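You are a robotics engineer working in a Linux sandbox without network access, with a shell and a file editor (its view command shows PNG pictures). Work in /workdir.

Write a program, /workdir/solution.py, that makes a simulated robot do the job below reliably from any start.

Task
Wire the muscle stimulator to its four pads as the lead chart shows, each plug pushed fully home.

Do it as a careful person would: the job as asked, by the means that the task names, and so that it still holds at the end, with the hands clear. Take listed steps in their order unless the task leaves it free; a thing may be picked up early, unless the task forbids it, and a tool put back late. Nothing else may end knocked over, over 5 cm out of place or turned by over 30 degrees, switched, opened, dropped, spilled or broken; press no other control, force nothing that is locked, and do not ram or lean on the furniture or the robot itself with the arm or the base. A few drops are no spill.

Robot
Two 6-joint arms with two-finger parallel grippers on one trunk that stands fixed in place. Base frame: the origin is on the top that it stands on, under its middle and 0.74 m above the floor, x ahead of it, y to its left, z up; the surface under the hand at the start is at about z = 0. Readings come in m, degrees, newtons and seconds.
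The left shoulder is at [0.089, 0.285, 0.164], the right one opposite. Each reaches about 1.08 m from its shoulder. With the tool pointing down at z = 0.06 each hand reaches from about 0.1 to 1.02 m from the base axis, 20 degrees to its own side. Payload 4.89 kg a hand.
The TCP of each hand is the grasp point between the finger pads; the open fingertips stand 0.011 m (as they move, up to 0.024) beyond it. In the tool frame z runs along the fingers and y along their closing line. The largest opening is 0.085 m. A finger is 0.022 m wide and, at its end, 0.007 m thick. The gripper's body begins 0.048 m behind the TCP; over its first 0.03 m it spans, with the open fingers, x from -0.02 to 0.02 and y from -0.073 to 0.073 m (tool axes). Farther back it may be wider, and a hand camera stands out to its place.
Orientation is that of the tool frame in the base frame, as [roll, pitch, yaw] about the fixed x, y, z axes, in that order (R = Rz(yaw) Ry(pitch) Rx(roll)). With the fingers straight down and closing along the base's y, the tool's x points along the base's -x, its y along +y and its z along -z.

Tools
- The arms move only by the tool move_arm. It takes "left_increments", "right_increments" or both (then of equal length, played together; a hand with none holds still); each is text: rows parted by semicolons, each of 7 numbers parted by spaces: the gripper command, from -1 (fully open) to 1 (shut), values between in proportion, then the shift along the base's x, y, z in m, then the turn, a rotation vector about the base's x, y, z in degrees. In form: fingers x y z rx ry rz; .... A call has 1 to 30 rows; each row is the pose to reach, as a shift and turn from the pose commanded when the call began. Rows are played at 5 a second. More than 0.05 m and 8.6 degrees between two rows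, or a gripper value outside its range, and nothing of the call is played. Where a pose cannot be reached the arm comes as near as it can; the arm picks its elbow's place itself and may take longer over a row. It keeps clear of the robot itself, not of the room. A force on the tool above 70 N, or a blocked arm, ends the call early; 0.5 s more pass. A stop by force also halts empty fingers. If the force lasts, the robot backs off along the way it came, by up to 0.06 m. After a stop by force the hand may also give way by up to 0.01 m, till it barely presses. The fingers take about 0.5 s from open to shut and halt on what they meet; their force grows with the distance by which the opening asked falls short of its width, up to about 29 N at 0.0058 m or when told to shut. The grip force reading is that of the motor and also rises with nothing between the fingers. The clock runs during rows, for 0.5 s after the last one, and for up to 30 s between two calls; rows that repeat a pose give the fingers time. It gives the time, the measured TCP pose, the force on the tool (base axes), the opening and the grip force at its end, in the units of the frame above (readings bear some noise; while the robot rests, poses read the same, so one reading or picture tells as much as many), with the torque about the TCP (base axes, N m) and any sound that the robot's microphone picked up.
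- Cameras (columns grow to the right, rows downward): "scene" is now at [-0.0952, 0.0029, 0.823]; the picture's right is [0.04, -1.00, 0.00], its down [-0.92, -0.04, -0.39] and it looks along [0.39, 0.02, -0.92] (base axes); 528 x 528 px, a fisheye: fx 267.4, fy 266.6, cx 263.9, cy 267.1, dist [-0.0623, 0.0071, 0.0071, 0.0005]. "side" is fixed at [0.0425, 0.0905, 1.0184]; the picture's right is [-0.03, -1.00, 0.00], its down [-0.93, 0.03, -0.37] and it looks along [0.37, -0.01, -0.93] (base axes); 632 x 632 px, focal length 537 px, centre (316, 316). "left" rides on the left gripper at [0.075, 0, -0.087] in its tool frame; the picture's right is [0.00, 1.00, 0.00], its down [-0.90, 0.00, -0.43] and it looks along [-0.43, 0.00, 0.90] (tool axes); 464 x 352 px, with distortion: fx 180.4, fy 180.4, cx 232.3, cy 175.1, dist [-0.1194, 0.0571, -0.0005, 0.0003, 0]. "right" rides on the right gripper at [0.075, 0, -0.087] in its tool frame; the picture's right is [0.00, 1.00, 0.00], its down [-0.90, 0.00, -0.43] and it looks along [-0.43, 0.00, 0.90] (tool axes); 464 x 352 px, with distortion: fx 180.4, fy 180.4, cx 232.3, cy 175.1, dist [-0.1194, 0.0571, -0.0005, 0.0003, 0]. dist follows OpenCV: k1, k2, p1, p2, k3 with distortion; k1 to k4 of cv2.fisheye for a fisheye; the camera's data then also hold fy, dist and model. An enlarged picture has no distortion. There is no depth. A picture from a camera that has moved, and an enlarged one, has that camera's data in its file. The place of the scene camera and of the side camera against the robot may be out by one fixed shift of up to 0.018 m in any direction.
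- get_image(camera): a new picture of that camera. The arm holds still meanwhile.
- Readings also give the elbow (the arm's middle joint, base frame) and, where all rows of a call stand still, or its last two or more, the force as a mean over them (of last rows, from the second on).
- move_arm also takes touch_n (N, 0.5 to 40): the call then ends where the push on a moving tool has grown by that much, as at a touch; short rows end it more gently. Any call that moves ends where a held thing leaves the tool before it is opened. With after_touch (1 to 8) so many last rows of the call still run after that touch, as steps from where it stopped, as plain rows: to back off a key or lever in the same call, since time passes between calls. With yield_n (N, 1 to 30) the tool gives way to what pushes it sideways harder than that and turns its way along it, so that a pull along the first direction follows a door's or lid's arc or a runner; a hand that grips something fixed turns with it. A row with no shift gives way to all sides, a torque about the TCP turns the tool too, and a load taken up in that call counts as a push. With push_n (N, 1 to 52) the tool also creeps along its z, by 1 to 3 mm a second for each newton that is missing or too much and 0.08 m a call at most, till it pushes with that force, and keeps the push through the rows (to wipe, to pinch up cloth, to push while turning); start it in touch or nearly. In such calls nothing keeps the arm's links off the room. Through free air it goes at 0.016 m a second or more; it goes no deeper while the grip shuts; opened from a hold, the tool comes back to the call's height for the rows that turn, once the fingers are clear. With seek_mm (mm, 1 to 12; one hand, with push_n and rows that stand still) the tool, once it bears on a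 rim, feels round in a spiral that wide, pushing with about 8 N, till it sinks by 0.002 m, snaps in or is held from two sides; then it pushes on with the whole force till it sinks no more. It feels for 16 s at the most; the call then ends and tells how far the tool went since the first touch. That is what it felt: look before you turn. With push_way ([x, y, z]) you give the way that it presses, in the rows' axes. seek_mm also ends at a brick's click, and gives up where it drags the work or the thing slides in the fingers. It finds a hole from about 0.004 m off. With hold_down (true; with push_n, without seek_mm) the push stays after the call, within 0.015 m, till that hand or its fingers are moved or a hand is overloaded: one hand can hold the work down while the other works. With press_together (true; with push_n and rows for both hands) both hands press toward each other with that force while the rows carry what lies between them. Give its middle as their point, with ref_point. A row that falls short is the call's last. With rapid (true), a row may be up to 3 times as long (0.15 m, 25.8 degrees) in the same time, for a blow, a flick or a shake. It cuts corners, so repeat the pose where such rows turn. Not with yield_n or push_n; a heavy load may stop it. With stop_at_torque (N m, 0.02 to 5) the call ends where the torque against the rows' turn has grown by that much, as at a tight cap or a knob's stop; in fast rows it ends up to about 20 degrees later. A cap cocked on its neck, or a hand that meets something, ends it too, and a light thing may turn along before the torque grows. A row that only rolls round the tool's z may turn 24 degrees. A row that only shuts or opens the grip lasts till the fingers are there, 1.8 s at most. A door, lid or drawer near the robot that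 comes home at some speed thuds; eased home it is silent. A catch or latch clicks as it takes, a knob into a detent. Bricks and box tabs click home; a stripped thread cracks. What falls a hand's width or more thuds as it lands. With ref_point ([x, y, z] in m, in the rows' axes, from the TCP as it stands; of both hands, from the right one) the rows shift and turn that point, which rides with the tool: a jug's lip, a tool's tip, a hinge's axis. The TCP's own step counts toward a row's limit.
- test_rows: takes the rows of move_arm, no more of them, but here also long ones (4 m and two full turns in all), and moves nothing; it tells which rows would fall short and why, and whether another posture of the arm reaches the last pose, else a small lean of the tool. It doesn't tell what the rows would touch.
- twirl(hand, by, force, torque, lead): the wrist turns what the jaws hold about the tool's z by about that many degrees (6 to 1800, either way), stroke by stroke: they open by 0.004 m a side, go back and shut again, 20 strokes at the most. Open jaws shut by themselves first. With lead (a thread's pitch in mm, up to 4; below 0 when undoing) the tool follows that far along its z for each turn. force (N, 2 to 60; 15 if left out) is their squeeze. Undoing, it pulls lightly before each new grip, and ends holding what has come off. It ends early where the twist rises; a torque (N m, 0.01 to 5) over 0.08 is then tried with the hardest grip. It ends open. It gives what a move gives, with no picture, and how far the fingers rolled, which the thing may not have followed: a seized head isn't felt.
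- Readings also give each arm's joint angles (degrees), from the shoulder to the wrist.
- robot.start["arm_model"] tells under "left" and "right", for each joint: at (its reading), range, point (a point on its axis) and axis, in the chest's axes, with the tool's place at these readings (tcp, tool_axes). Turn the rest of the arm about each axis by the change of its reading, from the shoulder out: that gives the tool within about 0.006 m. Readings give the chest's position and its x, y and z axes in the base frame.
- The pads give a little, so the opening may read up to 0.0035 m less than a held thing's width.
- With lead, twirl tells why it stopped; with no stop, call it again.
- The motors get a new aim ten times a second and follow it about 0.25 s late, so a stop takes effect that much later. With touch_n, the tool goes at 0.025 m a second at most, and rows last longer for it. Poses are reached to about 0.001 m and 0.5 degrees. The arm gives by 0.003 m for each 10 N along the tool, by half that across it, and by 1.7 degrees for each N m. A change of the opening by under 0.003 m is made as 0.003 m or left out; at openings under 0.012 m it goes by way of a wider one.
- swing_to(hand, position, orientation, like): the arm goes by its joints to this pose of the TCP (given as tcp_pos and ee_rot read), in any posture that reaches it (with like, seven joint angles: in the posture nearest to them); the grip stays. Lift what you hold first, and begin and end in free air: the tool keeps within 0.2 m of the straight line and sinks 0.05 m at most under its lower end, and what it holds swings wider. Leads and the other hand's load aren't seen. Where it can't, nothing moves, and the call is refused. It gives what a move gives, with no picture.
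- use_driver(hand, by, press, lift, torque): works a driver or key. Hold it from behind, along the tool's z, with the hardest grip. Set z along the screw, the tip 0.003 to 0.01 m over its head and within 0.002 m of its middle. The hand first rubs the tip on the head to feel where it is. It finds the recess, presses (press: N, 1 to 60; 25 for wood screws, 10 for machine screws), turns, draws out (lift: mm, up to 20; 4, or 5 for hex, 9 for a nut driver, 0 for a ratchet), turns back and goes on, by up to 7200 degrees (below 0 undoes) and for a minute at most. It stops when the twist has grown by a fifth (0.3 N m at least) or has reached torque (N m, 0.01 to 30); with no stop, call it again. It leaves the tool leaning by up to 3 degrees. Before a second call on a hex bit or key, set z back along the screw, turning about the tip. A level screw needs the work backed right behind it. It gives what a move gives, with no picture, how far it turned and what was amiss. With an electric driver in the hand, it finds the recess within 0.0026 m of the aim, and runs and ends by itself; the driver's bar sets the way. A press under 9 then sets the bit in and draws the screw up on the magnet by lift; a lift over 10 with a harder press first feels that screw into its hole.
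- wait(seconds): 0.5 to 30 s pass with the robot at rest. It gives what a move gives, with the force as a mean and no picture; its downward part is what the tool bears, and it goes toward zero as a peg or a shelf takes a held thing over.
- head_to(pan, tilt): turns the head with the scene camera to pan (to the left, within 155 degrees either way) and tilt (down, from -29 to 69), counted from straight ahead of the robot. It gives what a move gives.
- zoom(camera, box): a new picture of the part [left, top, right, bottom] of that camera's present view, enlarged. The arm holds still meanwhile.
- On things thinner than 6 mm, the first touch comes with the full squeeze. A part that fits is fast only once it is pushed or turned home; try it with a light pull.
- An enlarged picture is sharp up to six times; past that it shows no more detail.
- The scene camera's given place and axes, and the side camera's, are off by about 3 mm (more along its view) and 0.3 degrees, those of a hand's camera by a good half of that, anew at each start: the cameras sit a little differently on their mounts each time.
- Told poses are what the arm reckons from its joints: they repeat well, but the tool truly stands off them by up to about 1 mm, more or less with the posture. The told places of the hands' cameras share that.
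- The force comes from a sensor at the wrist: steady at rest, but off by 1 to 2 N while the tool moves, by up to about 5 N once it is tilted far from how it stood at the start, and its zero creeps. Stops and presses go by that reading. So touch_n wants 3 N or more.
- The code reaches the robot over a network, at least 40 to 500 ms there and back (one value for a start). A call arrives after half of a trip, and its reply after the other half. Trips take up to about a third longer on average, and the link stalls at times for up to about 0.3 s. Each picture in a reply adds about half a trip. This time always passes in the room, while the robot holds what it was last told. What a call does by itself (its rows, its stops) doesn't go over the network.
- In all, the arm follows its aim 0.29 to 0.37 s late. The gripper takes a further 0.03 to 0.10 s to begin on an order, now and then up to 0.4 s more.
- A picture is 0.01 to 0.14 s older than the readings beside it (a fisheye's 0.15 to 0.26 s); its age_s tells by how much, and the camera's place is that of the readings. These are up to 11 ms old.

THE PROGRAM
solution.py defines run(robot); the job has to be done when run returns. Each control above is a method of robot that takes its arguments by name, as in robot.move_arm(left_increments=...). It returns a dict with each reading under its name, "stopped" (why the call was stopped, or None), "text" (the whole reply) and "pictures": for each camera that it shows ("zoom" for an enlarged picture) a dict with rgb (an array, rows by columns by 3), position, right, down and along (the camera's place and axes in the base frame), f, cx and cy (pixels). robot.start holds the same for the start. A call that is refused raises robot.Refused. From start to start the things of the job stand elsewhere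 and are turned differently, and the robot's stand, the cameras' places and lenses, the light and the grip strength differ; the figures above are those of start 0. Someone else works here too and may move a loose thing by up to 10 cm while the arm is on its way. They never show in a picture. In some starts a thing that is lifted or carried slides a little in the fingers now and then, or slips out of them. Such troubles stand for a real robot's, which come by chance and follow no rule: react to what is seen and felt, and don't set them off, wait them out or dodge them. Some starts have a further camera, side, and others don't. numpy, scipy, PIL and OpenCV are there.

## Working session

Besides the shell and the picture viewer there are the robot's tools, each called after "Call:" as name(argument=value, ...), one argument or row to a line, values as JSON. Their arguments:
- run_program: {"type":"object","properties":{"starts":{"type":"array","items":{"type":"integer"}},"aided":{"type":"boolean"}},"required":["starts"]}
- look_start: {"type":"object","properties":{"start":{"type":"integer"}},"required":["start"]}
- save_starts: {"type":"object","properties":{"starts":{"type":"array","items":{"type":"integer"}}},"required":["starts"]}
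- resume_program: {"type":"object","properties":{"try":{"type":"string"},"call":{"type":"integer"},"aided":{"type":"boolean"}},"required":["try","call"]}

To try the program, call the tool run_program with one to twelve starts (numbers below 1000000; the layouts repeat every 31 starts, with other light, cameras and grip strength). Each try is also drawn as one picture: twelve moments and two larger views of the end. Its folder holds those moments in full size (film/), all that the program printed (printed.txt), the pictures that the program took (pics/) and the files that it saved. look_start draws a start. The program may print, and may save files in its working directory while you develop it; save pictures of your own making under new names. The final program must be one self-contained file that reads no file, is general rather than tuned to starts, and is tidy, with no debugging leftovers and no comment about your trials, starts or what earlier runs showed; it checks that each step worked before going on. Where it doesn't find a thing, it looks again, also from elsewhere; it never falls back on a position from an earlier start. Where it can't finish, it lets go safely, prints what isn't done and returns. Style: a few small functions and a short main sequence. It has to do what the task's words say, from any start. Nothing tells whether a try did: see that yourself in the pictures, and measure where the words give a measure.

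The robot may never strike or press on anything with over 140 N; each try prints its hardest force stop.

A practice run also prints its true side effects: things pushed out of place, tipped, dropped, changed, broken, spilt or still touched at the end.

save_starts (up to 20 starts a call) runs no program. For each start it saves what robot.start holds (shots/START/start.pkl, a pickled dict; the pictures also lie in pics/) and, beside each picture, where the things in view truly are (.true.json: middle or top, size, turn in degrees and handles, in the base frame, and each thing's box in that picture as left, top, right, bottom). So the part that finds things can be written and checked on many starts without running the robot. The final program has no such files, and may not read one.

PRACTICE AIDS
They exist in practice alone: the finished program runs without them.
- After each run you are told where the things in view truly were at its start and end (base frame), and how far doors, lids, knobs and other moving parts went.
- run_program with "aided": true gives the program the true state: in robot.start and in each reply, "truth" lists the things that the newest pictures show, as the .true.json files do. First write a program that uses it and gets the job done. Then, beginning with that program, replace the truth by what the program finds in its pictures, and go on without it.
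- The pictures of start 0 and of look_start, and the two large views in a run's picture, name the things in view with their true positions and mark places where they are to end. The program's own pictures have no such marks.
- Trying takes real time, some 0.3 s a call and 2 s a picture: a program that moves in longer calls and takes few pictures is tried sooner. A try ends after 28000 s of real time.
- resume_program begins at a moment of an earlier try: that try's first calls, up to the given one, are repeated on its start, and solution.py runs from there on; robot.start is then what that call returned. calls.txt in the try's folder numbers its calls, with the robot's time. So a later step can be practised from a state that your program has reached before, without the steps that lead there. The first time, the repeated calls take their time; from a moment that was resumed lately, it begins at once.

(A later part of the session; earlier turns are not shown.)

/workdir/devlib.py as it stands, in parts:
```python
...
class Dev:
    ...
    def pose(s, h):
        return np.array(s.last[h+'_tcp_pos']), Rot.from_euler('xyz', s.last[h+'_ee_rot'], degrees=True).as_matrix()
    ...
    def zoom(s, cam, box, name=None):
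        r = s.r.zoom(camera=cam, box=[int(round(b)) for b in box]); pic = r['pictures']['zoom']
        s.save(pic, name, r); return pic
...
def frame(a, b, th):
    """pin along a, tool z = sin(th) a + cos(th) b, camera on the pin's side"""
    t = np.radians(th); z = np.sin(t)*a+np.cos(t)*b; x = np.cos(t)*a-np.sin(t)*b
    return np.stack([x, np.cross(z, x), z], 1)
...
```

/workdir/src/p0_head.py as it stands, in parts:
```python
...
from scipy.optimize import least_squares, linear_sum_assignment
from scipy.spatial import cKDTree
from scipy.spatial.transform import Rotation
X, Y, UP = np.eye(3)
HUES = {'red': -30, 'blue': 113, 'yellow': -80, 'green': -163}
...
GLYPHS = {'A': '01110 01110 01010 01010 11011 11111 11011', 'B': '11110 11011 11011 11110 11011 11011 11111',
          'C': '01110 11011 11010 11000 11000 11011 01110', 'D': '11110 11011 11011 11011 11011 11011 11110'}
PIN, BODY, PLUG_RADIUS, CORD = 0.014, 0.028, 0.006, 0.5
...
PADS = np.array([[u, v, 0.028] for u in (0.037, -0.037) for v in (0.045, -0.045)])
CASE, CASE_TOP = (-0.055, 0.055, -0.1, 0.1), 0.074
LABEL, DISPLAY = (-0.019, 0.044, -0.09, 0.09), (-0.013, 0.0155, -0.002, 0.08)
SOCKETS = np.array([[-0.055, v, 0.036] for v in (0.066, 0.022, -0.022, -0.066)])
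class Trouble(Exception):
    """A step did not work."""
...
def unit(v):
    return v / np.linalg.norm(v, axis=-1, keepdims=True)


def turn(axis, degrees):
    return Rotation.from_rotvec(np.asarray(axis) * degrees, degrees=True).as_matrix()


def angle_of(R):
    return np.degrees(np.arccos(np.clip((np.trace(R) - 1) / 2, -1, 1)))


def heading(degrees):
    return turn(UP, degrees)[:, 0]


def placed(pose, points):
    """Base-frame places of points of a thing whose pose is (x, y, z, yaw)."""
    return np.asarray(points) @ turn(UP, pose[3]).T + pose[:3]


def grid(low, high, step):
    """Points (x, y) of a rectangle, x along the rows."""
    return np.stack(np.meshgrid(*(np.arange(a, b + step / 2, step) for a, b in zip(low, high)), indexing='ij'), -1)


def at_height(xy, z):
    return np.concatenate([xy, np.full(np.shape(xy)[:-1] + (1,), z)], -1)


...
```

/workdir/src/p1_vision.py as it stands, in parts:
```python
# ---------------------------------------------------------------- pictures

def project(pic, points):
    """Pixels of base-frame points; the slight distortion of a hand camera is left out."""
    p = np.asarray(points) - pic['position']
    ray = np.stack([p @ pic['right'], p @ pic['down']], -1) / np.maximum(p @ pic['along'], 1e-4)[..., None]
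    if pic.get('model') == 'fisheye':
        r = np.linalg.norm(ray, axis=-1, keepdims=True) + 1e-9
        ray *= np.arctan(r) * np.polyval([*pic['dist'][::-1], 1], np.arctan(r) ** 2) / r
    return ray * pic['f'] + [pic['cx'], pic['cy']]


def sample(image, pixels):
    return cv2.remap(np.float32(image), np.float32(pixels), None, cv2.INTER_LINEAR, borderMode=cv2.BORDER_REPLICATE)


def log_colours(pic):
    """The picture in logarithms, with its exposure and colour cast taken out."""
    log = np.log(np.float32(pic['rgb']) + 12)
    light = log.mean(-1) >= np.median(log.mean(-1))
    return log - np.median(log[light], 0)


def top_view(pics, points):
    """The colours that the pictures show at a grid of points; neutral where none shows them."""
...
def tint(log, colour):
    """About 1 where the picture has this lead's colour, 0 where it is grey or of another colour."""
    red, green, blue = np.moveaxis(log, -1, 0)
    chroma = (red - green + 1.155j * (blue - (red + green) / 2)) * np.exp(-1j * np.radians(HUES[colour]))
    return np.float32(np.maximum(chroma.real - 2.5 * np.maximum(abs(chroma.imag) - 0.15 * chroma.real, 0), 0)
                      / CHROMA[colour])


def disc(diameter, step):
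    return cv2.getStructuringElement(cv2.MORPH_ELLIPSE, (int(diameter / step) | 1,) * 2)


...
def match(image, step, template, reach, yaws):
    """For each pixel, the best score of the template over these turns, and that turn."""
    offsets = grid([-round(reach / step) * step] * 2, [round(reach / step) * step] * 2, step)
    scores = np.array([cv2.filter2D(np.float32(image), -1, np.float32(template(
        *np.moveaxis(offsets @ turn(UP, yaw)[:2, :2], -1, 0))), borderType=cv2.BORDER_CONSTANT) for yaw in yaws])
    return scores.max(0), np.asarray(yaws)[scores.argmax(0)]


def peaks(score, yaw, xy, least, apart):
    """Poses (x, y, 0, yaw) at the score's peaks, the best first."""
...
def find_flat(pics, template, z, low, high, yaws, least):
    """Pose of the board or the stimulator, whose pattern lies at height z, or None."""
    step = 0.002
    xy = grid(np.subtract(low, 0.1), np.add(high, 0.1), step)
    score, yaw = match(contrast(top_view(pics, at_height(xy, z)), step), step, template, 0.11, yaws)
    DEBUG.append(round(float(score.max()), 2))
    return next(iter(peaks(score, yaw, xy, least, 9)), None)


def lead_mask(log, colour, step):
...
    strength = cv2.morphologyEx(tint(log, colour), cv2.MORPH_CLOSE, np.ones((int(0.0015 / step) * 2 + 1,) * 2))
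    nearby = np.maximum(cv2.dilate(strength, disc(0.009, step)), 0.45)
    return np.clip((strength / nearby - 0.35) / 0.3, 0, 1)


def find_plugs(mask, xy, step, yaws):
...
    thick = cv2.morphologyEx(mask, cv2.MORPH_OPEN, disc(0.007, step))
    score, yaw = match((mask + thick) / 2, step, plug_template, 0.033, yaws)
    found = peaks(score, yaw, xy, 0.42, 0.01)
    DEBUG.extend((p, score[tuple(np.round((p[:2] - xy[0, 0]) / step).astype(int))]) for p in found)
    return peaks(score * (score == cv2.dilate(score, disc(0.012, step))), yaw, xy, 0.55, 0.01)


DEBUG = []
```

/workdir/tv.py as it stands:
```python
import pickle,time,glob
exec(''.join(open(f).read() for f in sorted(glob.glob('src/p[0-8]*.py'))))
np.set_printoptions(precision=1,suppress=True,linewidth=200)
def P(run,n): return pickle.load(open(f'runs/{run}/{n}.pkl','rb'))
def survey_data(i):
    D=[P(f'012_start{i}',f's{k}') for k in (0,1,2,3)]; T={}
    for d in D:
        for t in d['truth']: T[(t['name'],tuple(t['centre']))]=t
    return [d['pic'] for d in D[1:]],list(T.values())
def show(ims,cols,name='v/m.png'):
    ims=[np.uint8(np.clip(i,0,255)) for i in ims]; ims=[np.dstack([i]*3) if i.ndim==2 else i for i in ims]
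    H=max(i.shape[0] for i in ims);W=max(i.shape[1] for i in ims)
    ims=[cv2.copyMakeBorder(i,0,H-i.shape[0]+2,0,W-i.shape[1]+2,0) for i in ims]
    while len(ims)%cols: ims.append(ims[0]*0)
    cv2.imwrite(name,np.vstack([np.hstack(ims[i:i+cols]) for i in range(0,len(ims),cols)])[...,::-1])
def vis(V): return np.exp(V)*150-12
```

View /workdir/v/m.png

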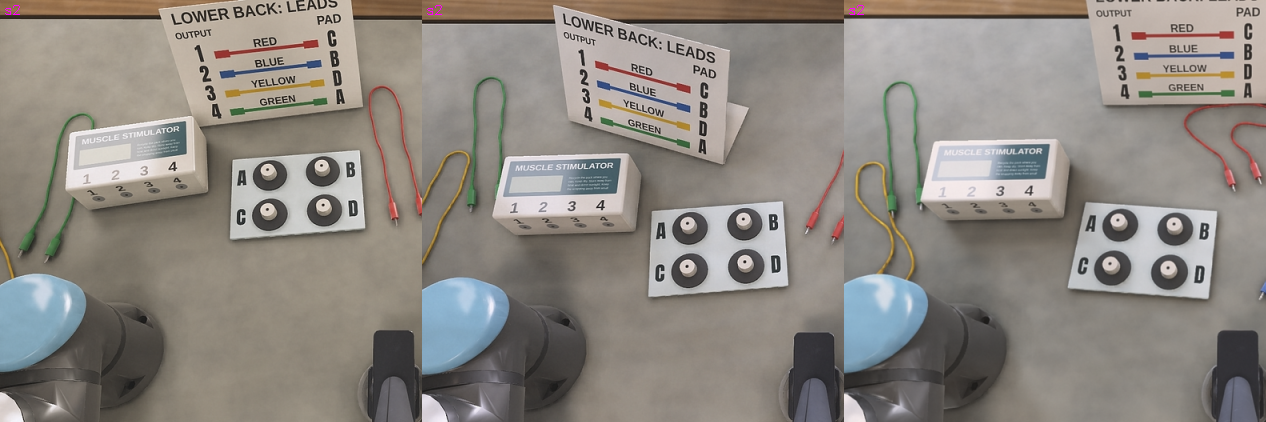

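```bash
cd /workdir; python - <<'E'
s=open('src/p1_vision.py').read()
s=s.replace('''    log = np.log(np.float32(pic['rgb']) + 12)
    light = log.mean(-1) >= np.median(log.mean(-1))
    return log - np.median(log[light], 0)
''','''    rgb = np.float32(pic['rgb'])
    white = np.median(rgb[rgb.sum(-1) >= np.median(rgb.sum(-1))], 0)
    return np.log((rgb / (white + 1) + 0.08) / 1.08)
''')
s=s.replace("""    DEBUG.append(round(float(score.max()), 2))\n""","")
i=s.index("def lead_mask")
s=s[:i]+'''def lead_mask(log, colour, step):
    """Soft mask of a colour, cut at half of its local strength so that shade and blur do not matter."""
    strength = cv2.morphologyEx(tint(log, colour), cv2.MORPH_CLOSE, disc(0.003, step))
    nearby = np.maximum(cv2.dilate(strength, disc(0.009, step)), 0.45)
    mask = np.clip((strength / nearby - 0.35) / 0.3, 0, 1)
    bulky = cv2.morphologyEx(np.uint8(strength > 0.25), cv2.MORPH_OPEN, disc(0.032, step))
    return mask * (1 - cv2.dilate(bulky, disc(0.012, step)))


def find_plugs(mask, xy, step, yaws):
    """Poses of the plugs that lie in a mask: the middle of the body, and the way the pin points."""
    thick = cv2.morphologyEx(mask, cv2.MORPH_OPEN, disc(0.007, step))
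    score, yaw = match((mask + thick) / 2, step, plug_template, 0.033, yaws)
    return peaks(score * (score == cv2.dilate(score, disc(0.02, step))), yaw, xy, 0.6, 0.01)


def find_cord(mask, xy, step, apart):
    """Poses along a cord, wherever it runs with none of its own colour close by."""
    score, yaw = match(mask, step, cord_template, 0.016, range(0, 180, 10))
    return peaks(score, yaw, xy, 0.4, apart)


# ---------------------------------------------------------------- reading

def read_letters(patches):
    """The letters A to D, one in each of four grey patches."""
    models = [np.float32([list(row) for row in rows.split()]) for rows in GLYPHS.values()]
    likeness = np.zeros((4, 4))
    for row, patch in zip(likeness, patches):
        parts, _ = ndimage.label(patch < np.mean(np.percentile(patch, [8, 92])))
        sizes = np.bincount(parts.ravel(), minlength=2)[1:]
        if sizes.max():
            letter = parts == sizes.argmax() + 1
            letter = cv2.resize(np.float32(letter[ndimage.find_objects(np.uint8(letter))[0]]), (5, 7),
                                interpolation=cv2.INTER_AREA)
            row[:] = [1 - abs(letter - model).mean() for model in models]
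    rows, order = linear_sum_assignment(-likeness)
    DEBUG.append(likeness.round(2))
    if np.sort(likeness[rows, order])[1] < 0.7:
        raise Trouble('the letters are not legible')
    return [list(GLYPHS)[k] for k in order]


def find_bars(pic):
    """The chart's coloured bars from the top down, each as (colour, left end, right end) in pixels."""
    log, choices = log_colours(pic), []
    for colour in HUES:
        parts, _ = ndimage.label(tint(log, colour) > 0.4)
        choices.append([])
        for part in np.flatnonzero(np.bincount(parts.ravel())[1:] > 100) + 1:
            pixels = np.argwhere(parts == part)[:, ::-1]
            middle = pixels.mean(0)
            _, spread, (way, _) = np.linalg.svd(pixels - middle, full_matrices=False)
            if spread[1] < 0.12 * spread[0] and abs(way[0]) > 0.6:
                along = (pixels - middle) @ way * np.sign(way[0])
                choices[-1].append((colour, *(middle + way * np.sign(way[0]) * t for t in (along.min(), along.max()))))
    for bars in product(*choices):
        left, right = np.array([bar[1:] for bar in bars]).swapaxes(0, 1)
        length = np.linalg.norm(right - left, axis=1).mean()
        if np.ptp(right - left, axis=0).max() < 0.25 * length and np.ptp(left, axis=0).max() < 0.8 * length:
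            return sorted(bars, key=lambda bar: bar[2][1])
    raise Trouble('the lead chart is not in view')


def read_chart(pic):
    """(colour, pad letter) for the outputs 1 to 4."""
    bars = find_bars(pic)
    ends = [(side, row) for row in range(4) for side in (0, 1)]
    sheet, _ = cv2.findHomography(np.float32(ends), np.float32([end for bar in bars for end in bar[1:]]))
    spots = np.stack(np.meshgrid(np.linspace(1.03, 1.21, 36), np.linspace(-0.5, 0.5, 48)), -1)
    grey = log_colours(pic).max(-1)
    letters = read_letters([sample(grey, cv2.perspectiveTransform(spots + [0, row], sheet)) for row in range(4)])
    return [(bar[0], letter) for bar, letter in zip(bars, letters)]


def read_pads(pic, board):
    """The letter beside each of the board's pads."""
    spots = -grid((-0.02, -0.013), (0.02, 0.013), 0.0005)
    return read_letters([top_view([pic], placed(board, at_height(spots + [u, 2.03 * v], BOARD_TOP))).max(-1)
                         for u, v, _ in PADS])


# ---------------------------------------------------------------- fitting outlines

def fit_edges(pic, image, outline, guess, spread, reaches, least):
    """Adjust the parameters of an outline till it lies on the image's edges; also gives the share that does.

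    outline(p) gives points on the edges, and for each a step toward the side where the image is higher.
    """
    p, image = np.array(guess, float), cv2.GaussianBlur(np.float32(image), (0, 0), 0.8)
    for reach in reaches:
        points, uphill = outline(p)
        pixels = project(pic, points)
        along = project(pic, points + 1e-4 * uphill[:, 1]) - pixels
        normal = unit(along[:, ::-1] * [1, -1])
        normal *= np.sign(((project(pic, points + 1e-4 * uphill[:, 0]) - pixels) * normal).sum(1))[:, None]
        offsets = np.arange(-reach - 1, reach + 1.1, 0.25)
        profile = sample(image, pixels[:, None] + offsets[:, None] * normal[:, None])
        slope, offsets = (profile[:, 8:] - profile[:, :-8]) / 2, offsets[4:-4]
        steep = slope.max(1, keepdims=True)
        weight = np.maximum(slope - 0.6 * steep, 0) * (abs(offsets - offsets[slope.argmax(1), None]) < 3) + 1e-12
        edge = (weight * offsets).sum(1) / weight.sum(1)
        shown = ((pixels > 3) & (pixels < np.array(image.shape[::-1]) - 4)).all(1)
        used = shown & (steep[:, 0] > least) & (abs(edge) < reach - 0.5)

        def misses(q):
            return (((project(pic, outline(q)[0]) - pixels) * normal).sum(1) - edge)[used] / max(reach / 6, 0.5)
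        p = least_squares(lambda q: np.r_[misses(q), (q - guess) / spread], p, loss='cauchy', x_scale=spread).x
    return p, (abs(misses(p)) < 2).sum() / max(shown.sum(), 40)


def ring(middle, radius, count):
    """A level circle's points, with the outward and the running direction at each."""
    out = np.array([heading(a) for a in np.linspace(0, 360, count, endpoint=False)])
    return middle + radius * out, np.stack([out, np.cross(UP, out)], 1)


def frame_edges(box, z, sign):
    """A level rectangle's points, with the outward (or inward) and the running direction at each."""
    corners = np.array([[box[0], box[2], z], [box[1], box[2], z], [box[1], box[3], z], [box[0], box[3], z]])
    sides = [(np.linspace(a, b, 24)[2:-2], unit(b - a)) for a, b in zip(corners, np.roll(corners, -1, 0))]
    return (np.vstack([points for points, _ in sides]),
            np.vstack([np.tile([sign * np.cross(way, UP), way], (20, 1, 1)) for _, way in sides]))


def joined(parts):
    return tuple(np.concatenate(part) for part in zip(*parts))


BOARD_EDGES = joined([ring(pad, HOLE_RADIUS, 16) for pad in PADS]
                     + [ring([*pad[:2], DISC_TOP], DISC_RADIUS, 40) for pad in PADS])
CASE_EDGES = joined([frame_edges(LABEL, CASE_TOP, 1), frame_edges(DISPLAY, CASE_TOP, -1)])


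def tilted(p):
    return turn(UP, p[3]) @ turn([p[4], p[5], 0], 1)


def fit_flat(pic, edges, pose):
    """Exact pose (x, y, z, yaw, roll, pitch) of the board or the stimulator in a hand camera's picture."""
    def outline(p):
        return edges[0] @ tilted(p).T + p[:3], edges[1] @ tilted(p).T
    fitted, share = fit_edges(pic, log_colours(pic)[..., 0], outline, np.r_[pose[:4], 0, 0],
                              np.array([0.01, 0.01, 0.003, 5, 0.4, 0.4]), (12, 6, 3, 3), 0.012)
    DEBUG.append(('flat', round(share, 2)))
    if share < 0.3:
        raise Trouble('its outline does not fit the picture')
    return fitted


DEBUG = []


'''
open('src/p1_vision.py','w').write(s)
s=open('src/p0_head.py').read()
s=s.replace("BOARD, BOARD_TOP, DISC_RADIUS, BOSS_RADIUS = (-0.075, 0.075, -0.11, 0.11), 0.008, 0.029, 0.012","BOARD, BOARD_TOP = (-0.075, 0.075, -0.11, 0.11), 0.008\nDISC_RADIUS, DISC_TOP, HOLE_RADIUS = 0.029, 0.009, 0.0024")
open('src/p0_head.py','w').write(s)
E
cat > tv1.py <<'E'
from tv import *
for i in range(11):
    pics,T=survey_data(i); DEBUG.clear(); out=''
    for p in pics[:2]:
        try: out+=' '+''.join(c[0]+l for c,l in read_chart(p))
        except Trouble as t: out+=' -'
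    b=find_flat(pics,board_template,BOARD_TOP,(0.1,-0.3),(0.6,0.7),range(-30,31,3),0.1)
    try: out+=' '+''.join(read_pads(pics[1],b))
    except Trouble: out+=' -'
    print(i,out,[(L.max(1).round(2).tolist(),round(float((np.sort(L,1)[:,-1]-np.sort(L,1)[:,-2]).min()),2)) for L in DEBUG])
E
python tv1.py
```

```text
0  rCbByDgA - ABCD [([0.81, 0.86, 0.95, 0.82], 0.0), ([0.84, 0.87, 0.82, 0.91], 0.0)]
1  - rCbByDgA ABCD [([0.81, 0.87, 0.86, 0.82], 0.01), ([0.82, 0.84, 0.81, 0.9], 0.0)]
2  - rCbByDgA ABCD [([0.79, 0.82, 0.85, 0.82], 0.01), ([0.82, 0.89, 0.81, 0.89], 0.01)]
3  - - ABCD [([0.82, 0.69, 0.71, 0.81], 0.01), ([0.82, 0.85, 0.82, 0.78], 0.01)]
4  - rCbByDgA ABCD [([0.83, 0.85, 0.94, 0.83], 0.0), ([0.83, 0.86, 0.82, 0.89], 0.0)]
5  - rCbByDgA ABCD [([0.84, 0.82, 0.85, 0.8], 0.01), ([0.83, 0.86, 0.83, 0.9], 0.0)]
6  - rCbByDgA ABCD [([0.81, 0.85, 0.9, 0.85], 0.0), ([0.82, 0.88, 0.82, 0.92], 0.01)]
7  - - ABCD [([0.82, 0.86, 0.81, 0.89], 0.01)]
8  - rCbByDgA ABCD [([0.79, 0.78, 0.86, 0.81], 0.01), ([0.84, 0.88, 0.83, 0.93], 0.0)]
9  rCbByDgA - - [([0.8, 0.83, 0.95, 0.82], 0.0), ([0.81, 0.0, 0.83, 0.0], 0.0)]
10  - - - [([0.57, 0.54, 0.48, 0.47], 0.02), ([0.82, 0.0, 0.81, 0.0], 0.0)]
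```

```bash
cd /workdir; cat > src/p2_arm.py <<'E'
# ---------------------------------------------------------------- the arms

SHOULDER, UPPER_ARM, FOREARM, SIDESTEP, WRIST, TOOL = np.array([0.06, -0.42, 0.164]), 0.425, 0.392, 0.134, 0.1, 0.242
MIRROR = {'right': np.array([1, 1, 1]), 'left': np.array([1, -1, 1])}
LIMITS = np.array([[-160, 160], [-85, 100], [12, 158], [-58, 265], [15, 165], [-168, 168]])
PARK = np.array([80, -15, 45, 30, 90, 0])
FINGERTIP, PAD_HALF = 0.0235, 0.011
# Balls (x, y, z, radius) that cover the nearly shut hand and its camera, in the tool frame.
HAND_BALLS = np.array([(x, side * y, z, r) for side in (1, -1) for x, y, z, r in (
    (0.006, 0.017, 0.018, 0.005), (-0.006, 0.017, 0.018, 0.005), (0, 0.014, 0.005, 0.01), (0, 0.019, -0.01, 0.012),
    (0, 0.03, -0.03, 0.016), (0, 0.038, -0.05, 0.018), (0, 0.048, -0.07, 0.019))] + [
    (0.081, 0, -0.1, 0.026), (0.05, 0, -0.125, 0.02), (0, 0, -0.1, 0.04), (0, 0, -0.14, 0.04), (0, 0, -0.19, 0.042)])
FINGER_BALLS = HAND_BALLS[:, 2] > 0


def ball_chain(start, end, radius, count):
    return np.c_[np.linspace(start, end, count), np.full(count, radius)]


POST_BALLS = np.vstack([ball_chain([0, 0, 0.02], [-0.1, 0, 0.8], 0.04, 16), [[0.035, 0, 0.085, 0.04]]])


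def forward(hand, q):
    """The TCP pose at these joint angles, and balls covering the arm's outer links and its base."""
    pan, lift, elbow, pitch, swing, roll = np.radians(q)
    out, side = np.array([np.cos(pan), np.sin(pan), 0]), np.array([-np.sin(pan), np.cos(pan), 0])
    joint = SHOULDER + UPPER_ARM * (np.sin(lift) * out + np.cos(lift) * UP)
    wrist = joint + FOREARM * (np.sin(lift + elbow) * out + np.cos(lift + elbow) * UP)
    slope = lift + elbow - pitch
    ahead, below = np.cos(slope) * out - np.sin(slope) * UP, -np.sin(slope) * out - np.cos(slope) * UP
    flange = wrist + SIDESTEP * side + WRIST * ahead
    z = np.sin(swing) * below + np.cos(swing) * side
    x = -np.cos(roll) * ahead - np.sin(roll) * np.cross(z, ahead)
    links = np.vstack([ball_chain(flange, flange - WRIST * ahead, 0.045, 3),
                       ball_chain(wrist + 0.07 * side, wrist - 0.013 * side, 0.045, 3),
                       ball_chain(wrist, joint, 0.045, 8), ball_chain(joint, joint + 0.147 * side, 0.058, 3),
                       ball_chain(joint + 0.138 * side, SHOULDER + 0.138 * side, 0.052, 8)[1:-1]])
    base = np.vstack([ball_chain(SHOULDER * [1, 1, 0], SHOULDER - 0.1 * UP, 0.075, 2),
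                      ball_chain(SHOULDER - 0.06 * UP, SHOULDER + 0.02 * UP, 0.06, 3),
                      ball_chain(SHOULDER + 0.05 * side, SHOULDER + 0.155 * side, 0.058, 4)])
    m = MIRROR[hand]
    R = np.c_[x * m, np.cross(z * m, x * m), z * m]
    return ((flange + TOOL * z) * m, R), links * np.r_[m, 1], base * np.r_[m, 1]


def inverse(hand, pose):
    """Joint angles for a TCP pose, elbow up, or None."""
    p, x, z = (v * MIRROR[hand] for v in (pose[0], pose[1][:, 0], pose[1][:, 2]))
    flange = p - TOOL * z - SHOULDER
    if np.hypot(*flange[:2]) <= SIDESTEP:
        return None
    pan = np.arctan2(flange[1], flange[0]) - np.arcsin(SIDESTEP / np.hypot(*flange[:2]))
    out, side = np.array([np.cos(pan), np.sin(pan), 0]), np.array([-np.sin(pan), np.cos(pan), 0])
    slope = np.arctan2(-z @ out, -z[2])
    ahead = np.cos(slope) * out - np.sin(slope) * UP
    wrist = flange - SIDESTEP * side - WRIST * ahead
    cosine = (wrist @ wrist - UPPER_ARM ** 2 - FOREARM ** 2) / (2 * UPPER_ARM * FOREARM)
    if abs(cosine) > 1:
        return None
    elbow = np.arccos(cosine)
    lift = np.arctan2(wrist @ out, wrist[2]) - np.arctan2(FOREARM * np.sin(elbow), UPPER_ARM + FOREARM * cosine)
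    q = np.degrees([pan, lift, elbow, lift + elbow - slope, np.arccos(np.clip(z @ side, -1, 1)),
                    np.arctan2(-x @ np.cross(z, ahead), -x @ ahead)])
    return q if ((q > LIMITS[:, 0]) & (q < LIMITS[:, 1])).all() else None


def shifted(pose, by):
    return pose[0] + by, pose[1]


def between(a, b, share):
    turning = Rotation.from_matrix(b[1] @ a[1].T).as_rotvec(degrees=True)
    return a[0] + share * (b[0] - a[0]), turn(turning, share) @ a[1]


def rows_apart(a, b, step):
    return max(np.linalg.norm(a[0] - b[0]) / step, angle_of(a[1] @ b[1].T) / 7)


def straight(start, end, step):
    """Poses along a straight line, one for each row."""
    count = max(1, int(np.ceil(rows_apart(start, end, step))))
    return [between(start, end, k / count) for k in range(1, count + 1)]


def swung(hand, start, end, step):
    """Poses on the way from one set of joint angles to another, one for each row."""
    probe = [forward(hand, q)[0] for q in np.linspace(start, end, 13)]
    count = int(np.ceil(12.5 * max(rows_apart(a, b, step) for a, b in zip(probe, probe[1:]))))
    return [forward(hand, q)[0] for q in np.linspace(start, end, count + 1)[1:]]


class Arm:
    """One arm, with its latest readings and the pose that it was last told."""

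    def __init__(self, robot, hand):
        self.robot, self.hand = robot, hand
        self.read(robot.start)
        self.told, self.opening = self.pose, min(self.width, 0.085)

    def read(self, reply):
        def value(name):
            return np.array(reply[f'{self.hand}_{name}'])
        self.pose = value('tcp_pos'), Rotation.from_euler('xyz', value('ee_rot'), degrees=True).as_matrix()
        self.q, self.width, self.force = np.delete(value('joint angles'), 2), value('width'), value('wrist_force')
        self.stopped = reply['stopped']

    def play(self, poses, **options):
        """Go through these poses; False if the arm was stopped or fell short."""
        for first in range(0, len(poses), 20):
            part, start = poses[first:first + 20], self.told
            rows = [[1 - self.opening / 0.0425, *(p - start[0]),
                     *Rotation.from_matrix(R @ start[1].T).as_rotvec(degrees=True)] for p, R in part]
            text = '; '.join(' '.join(f'{number:.5f}' for number in row) for row in rows)
            self.read(self.robot.move_arm(**{f'{self.hand}_increments': text}, **options))
            load, (p, R) = np.linalg.norm(self.force), part[-1]
            if self.stopped or np.linalg.norm(self.pose[0] - p) > 0.003 + 0.0004 * load \
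                    or angle_of(self.pose[1] @ R.T) > 3 + 0.1 * load:
                self.told = self.pose
                return False
            self.told = between(part[-1], self.pose, 0.25 if load < 2.5 else 0)
        return True

    def follow(self, poses, **options):
        if not self.play(poses, **options):
            raise Trouble(f'the {self.hand} arm did not get there: {self.stopped}')

    def go(self, pose, step=0.04, **options):
        self.follow(straight(self.told, pose, step), **options)

    def grip(self, opening):
        self.opening = opening
        self.play([self.told])

    def look(self, at=None, zoom=1.0):
        """An undistorted picture from the hand camera: all of its view, or enlarged round a point."""
        lens, (p, R) = self.robot.start['pictures'][self.hand], self.pose
        size = np.array(lens['rgb'].shape[1::-1])
        middle = size / 2
        if at is not None:
            ray = (R.T @ (at - p) - LENS_PLACE) @ LENS_AXES
            middle = np.clip(lens['f'] * ray[:2] / ray[2] + middle, size / zoom / 2, size - size / zoom / 2)
        box = np.r_[middle - size / zoom / 2, middle + size / zoom / 2]
        return self.robot.zoom(camera=self.hand, box=np.round(box).astype(int).tolist())['pictures']['zoom']


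LENS_PLACE, LENS_AXES = np.array([0.075, 0, -0.087]), np.array([[0, -0.9, -0.43], [1, 0, 0], [0, -0.43, 0.9]])


E
cat > src/p3_scene.py <<'E'
# ---------------------------------------------------------------- the scene

@dataclass
class Lead:
    """A line of the chart, and which of its ends are seated."""
    colour: str
    output: int
    letter: str
    pad: int
    seated: set = field(default_factory=set)
    setbacks: int = 0


@dataclass
class Scene:
    """What the head camera shows: poses of things, and obstacles as (points, top)."""
    pics: list
    board: np.ndarray
    case: np.ndarray
    wall: float = 9.0
    clutter: np.ndarray = None
    marks: dict = field(default_factory=dict)
    cords: dict = field(default_factory=dict)
    plugs: dict = field(default_factory=dict)
    obstacles: list = field(default_factory=list)

    def hole(self, lead, end):
        """Where this end of the lead belongs, and the way that it goes in."""
        if end == 'pad':
            return placed(self.board, PADS[lead.pad]), -UP
        return placed(self.case, SOCKETS[lead.output]), heading(self.case[3])

    def seated_body(self, lead, end, length=BODY):
        hole, way = self.hole(lead, end)
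        return hole - np.linspace(0.004, length, 8)[:, None] * way

    def shadow(self, points):
        """The points of the table that these points hide from the head camera."""
        eye = self.pics[0]['position']
        return (eye + (points - eye) * eye[2] / (eye[2] - points[..., 2:]))[..., :2]

    def add(self, points, top):
        if len(points):
            self.obstacles.append((cKDTree(np.asarray(points)[:, :2]), top))


def footprint(pose, box, z=0):
    return placed(pose, at_height(grid(box[::2], box[1::2], 0.005), z).reshape(-1, 3))


def near(xy, points, distance):
    """Which of the places xy lie within this distance of any of the points."""
    if not len(points):
        return np.zeros(np.shape(xy)[:-1], bool)
    return cKDTree(np.asarray(points)[:, :2]).query(np.asarray(xy)[..., :2], distance_upper_bound=distance)[0] < 9


class Head:
    """The camera on the robot's head."""

    def __init__(self, robot):
        self.robot = robot

    def aim(self, pan):
        self.robot.head_to(pan=pan, tilt=67)
        self.lens = self.robot.get_image(camera='scene')['pictures']['scene']

    def look(self, points):
        """An undistorted picture that takes in these points."""
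        pixels = project(self.lens, points)
        box = np.clip([pixels.min(0), pixels.max(0)], 0, self.lens['rgb'].shape[1::-1]).ravel()
        return self.robot.zoom(camera='scene', box=np.round(box).astype(int).tolist())['pictures']['zoom']

    def look_over(self, xs, ys):
        return self.look([[x, y, 0] for x in np.linspace(*xs, 3) for y in np.linspace(*ys, 3)])


def find_wall(view, xy):
    """The y of the dark crease at the foot of a wall to the left, if there is one."""
    profile = np.median(view[xy[:, 0, 0] > 0.25].mean(-1), 0)
    dip = (ndimage.gaussian_filter1d(profile, 12) - ndimage.gaussian_filter1d(profile, 2)) * (xy[0, :, 1] > 0.5)
    return xy[0, dip.argmax(), 1] if dip.max() > 0.1 else 9.0


def find_clutter(view, xy, step, known):
    """Mask of whatever else stands on the table, with all that it hides."""
    edges = (ndimage.gaussian_gradient_magnitude(view.mean(-1), 0.002 / step) > 15 * step) & ~known
    parts, _ = ndimage.label(cv2.dilate(np.uint8(edges), disc(0.012, step)))
    edges &= np.bincount(parts.ravel(), edges.ravel())[parts] * step ** 2 > 0.0004
    border = int(0.05 / step)
    closed = cv2.morphologyEx(np.pad(np.uint8(edges), border), cv2.MORPH_CLOSE, disc(0.07, step))
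    closed[-border:] = 1
    return ndimage.binary_fill_holes(closed)[border:-border, border:-border]


def survey(head, leads):
    """Find everything on the table; both arms have to be parked."""
    pics = [head.look_over((0.02, 0.66), (y - 0.24, y + 0.24)) for y in (-0.24, 0.22, 0.7)]
    board = find_flat(pics, board_template, BOARD_TOP, (0.1, -0.3), (0.55, 0.6), range(-45, 46, 3), 0.45)
    case = find_flat(pics, case_template, CASE_TOP, (0.2, -0.1), (0.5, 0.7), range(-45, 46, 3), 0.35)
    if board is None or case is None:
        raise Trouble('the pad board or the stimulator is not in view')
    scene, step = Scene(pics, board, case), 0.0015
    xy = grid((0.0, -0.5), (0.66, 1.0), step)
    view = top_view(pics, at_height(xy, 0.004))
    scene.wall = find_wall(view, xy)
    own = np.vstack([forward(hand, PARK)[2] for hand in MIRROR] + [POST_BALLS[[0, 1, 2, -1]]])
    robot = near(xy, scene.shadow(own[:, :3]), 0.085) & (abs(xy[..., 1]) > 0.25) \
        | near(xy, scene.shadow(own[-4:, :3]), 0.07)
    body = np.vstack([footprint(case, CASE, z) for z in np.linspace(0, CASE_TOP, 5)])
    masks = {colour: lead_mask(view, colour, step) * ~near(xy, scene.shadow(footprint(case, LABEL, CASE_TOP)), 0.008)
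             for colour in HUES}
    coloured = cv2.dilate(np.uint8(sum(masks.values()) > 0.5), disc(0.016, step)) > 0
    things = near(xy, np.vstack([scene.shadow(body), footprint(board, BOARD)[:, :2]]), 0.022)
    clutter = find_clutter(view, xy, step, robot | things | coloured | (xy[..., 1] > scene.wall - 0.03))
    scene.clutter = xy[::4, ::4][clutter[::4, ::4]]
    seated = [scene.seated_body(lead, end, 0.04) for lead in leads for end in lead.seated]
    seated = scene.shadow(np.reshape(seated, (-1, 3)))
    for colour, mask in masks.items():
        mask = mask * ~clutter * (xy[..., 1] < scene.wall + 0.01)
        parts, _ = ndimage.label(cv2.dilate(np.uint8(mask > 0.5), disc(0.009, step)))
        mask *= np.bincount(parts.ravel(), mask.ravel())[parts] * step ** 2 > 0.00015
        scene.marks[colour] = xy[mask > 0.5]
        scene.cords[colour] = [spot for spot in find_cord(mask, xy, step, 0.015) if not near(spot, seated, 0.02)]
        scene.plugs[colour] = [plug for plug in find_plugs(mask, xy, step, range(0, 360, 10))
                               if not near(plug, seated, 0.02)]
    scene.add(scene.clutter, 0.2)
    scene.add(footprint(case, CASE), CASE_TOP)
    scene.add(footprint(board, BOARD), BOARD_TOP)
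    scene.add([point for pad in placed(board, PADS) for point in ring(pad, 0.012, 12)[0]], PADS[0, 2])
    return scene


def clearance(scene, hand, pose):
    """The least gap, at this pose, between the arm and the scene or the rest of the robot."""
    q = inverse(hand, pose)
    if q is None:
        return -1
    _, links, base = forward(hand, q)
    tool = np.c_[HAND_BALLS[:, :3] @ pose[1].T + pose[0], HAND_BALLS[:, 3]]
    balls = np.vstack([tool, links])
    gaps = [scene.wall - 0.005 - (balls[:, 1] + balls[:, 3]).max(),
            np.subtract(*np.vstack([tool[~FINGER_BALLS], links])[:, 2:].T).min() + 0.01]
    for tree, top in scene.obstacles:
        gaps.append((np.hypot(tree.query(balls[:, :2])[0], np.maximum(balls[:, 2] - top, 0)) - balls[:, 3]).min())
    for ours, theirs, kept in ((balls[:len(tool) + 6], base, 0.036), (tool, links[-9:], 0.03),
                               (tool, links[8:14], 0.03), (balls, FIXED_BALLS[hand], 0.03)):
        gaps.append((cdist(ours[:, :3], theirs[:, :3]) - ours[:, 3:] - theirs[:, 3]).min() - kept)
    return min(gaps)


def parked_balls(hand):
    (p, R), links, base = forward(hand, PARK)
    return np.vstack([np.c_[HAND_BALLS[:, :3] @ R.T + p, HAND_BALLS[:, 3]], links, base])


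FIXED_BALLS = {'left': np.vstack([parked_balls('right'), POST_BALLS]),
               'right': np.vstack([parked_balls('left'), POST_BALLS])}


def best_of(options, gap_of, enough=0.015):
    """Of (cost, option) pairs, the option with the most room for its cost; None if none has room."""
    best, score = None, -np.inf
    for cost, option in sorted(options, key=lambda pair: pair[0]):
        if enough - cost <= score:
            break
        gap = min(gap_of(option), enough)
        if gap > 0.002 and gap - cost > score:
            best, score = option, gap - cost
    return best


E
sed -i 's/^from scipy.spatial import cKDTree/from scipy.spatial import cKDTree\nfrom scipy.spatial.distance import cdist/' src/p0_head.py
cat > tv1.py <<'E'
from tv import *
import sys
def draw(scene,z=0.004):
    step=0.002; xy=grid((0,-0.5),(0.66,1.0),step); im=np.ascontiguousarray(np.uint8(np.clip(vis(top_view(scene.pics,at_height(xy,z)))*1.1,0,255))[::-1,::-1])
    def px(p): return (int(round((1.0-p[1])/step)),int(round((0.66-p[0])/step)))
    for p in scene.clutter: cv2.circle(im,px(p),0,(255,0,255),-1)
    cv2.line(im,px((0,scene.wall)),px((0.66,scene.wall)),(255,0,255),1)
    for c in HUES:
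        for p in scene.cords[c]: cv2.line(im,px(p[:3]-0.004*heading(p[3])),px(p[:3]+0.004*heading(p[3])),(0,0,0),1)
        for p in scene.plugs[c]: cv2.circle(im,px(p),5,(255,255,255),1); cv2.line(im,px(p),px(p[:3]+0.035*heading(p[3])),(0,255,255),1)
    for pose,box in ((scene.board,BOARD),(scene.case,CASE)):
        cv2.polylines(im,[np.int32([px(placed(pose,[u,v,0])) for u,v in ((box[0],box[2]),(box[1],box[2]),(box[1],box[3]),(box[0],box[3]))])],True,(255,128,0),1)
    return im
class FakeHead:
    def __init__(s,pics): s.pics=list(pics)
    def look_over(s,*a): return s.pics.pop(0)
if __name__=='__main__':
    ims=[]
    for i in map(int,sys.argv[1:]):
        pics,T=survey_data(i); t0=time.time(); sc=survey(FakeHead(pics),[]); ims.append(draw(sc)); print(i,round(time.time()-t0,1),round(sc.wall,3),[len(sc.cords[c]) for c in HUES],[len(sc.plugs[c]) for c in HUES])
    show(ims,2)
E
python tv1.py 0 1 2 3 4 6 7 8
```

```text
0 6.8 0.645 [23, 31, 25, 25] [0, 2, 2, 1]
1 6.0 0.838 [28, 27, 25, 17] [1, 1, 2, 1]
2 6.6 0.937 [14, 37, 25, 15] [2, 4, 2, 2]
3 6.3 0.637 [30, 30, 29, 28] [2, 2, 2, 2]
4 6.4 0.834 [21, 34, 23, 15] [0, 2, 0, 1]
6 6.2 0.93 [23, 34, 24, 16] [1, 2, 4, 1]
7 6.7 0.843 [29, 34, 31, 34] [4, 3, 2, 4]
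8 6.6 0.84 [26, 35, 25, 29] [1, 2, 4, 1]
```

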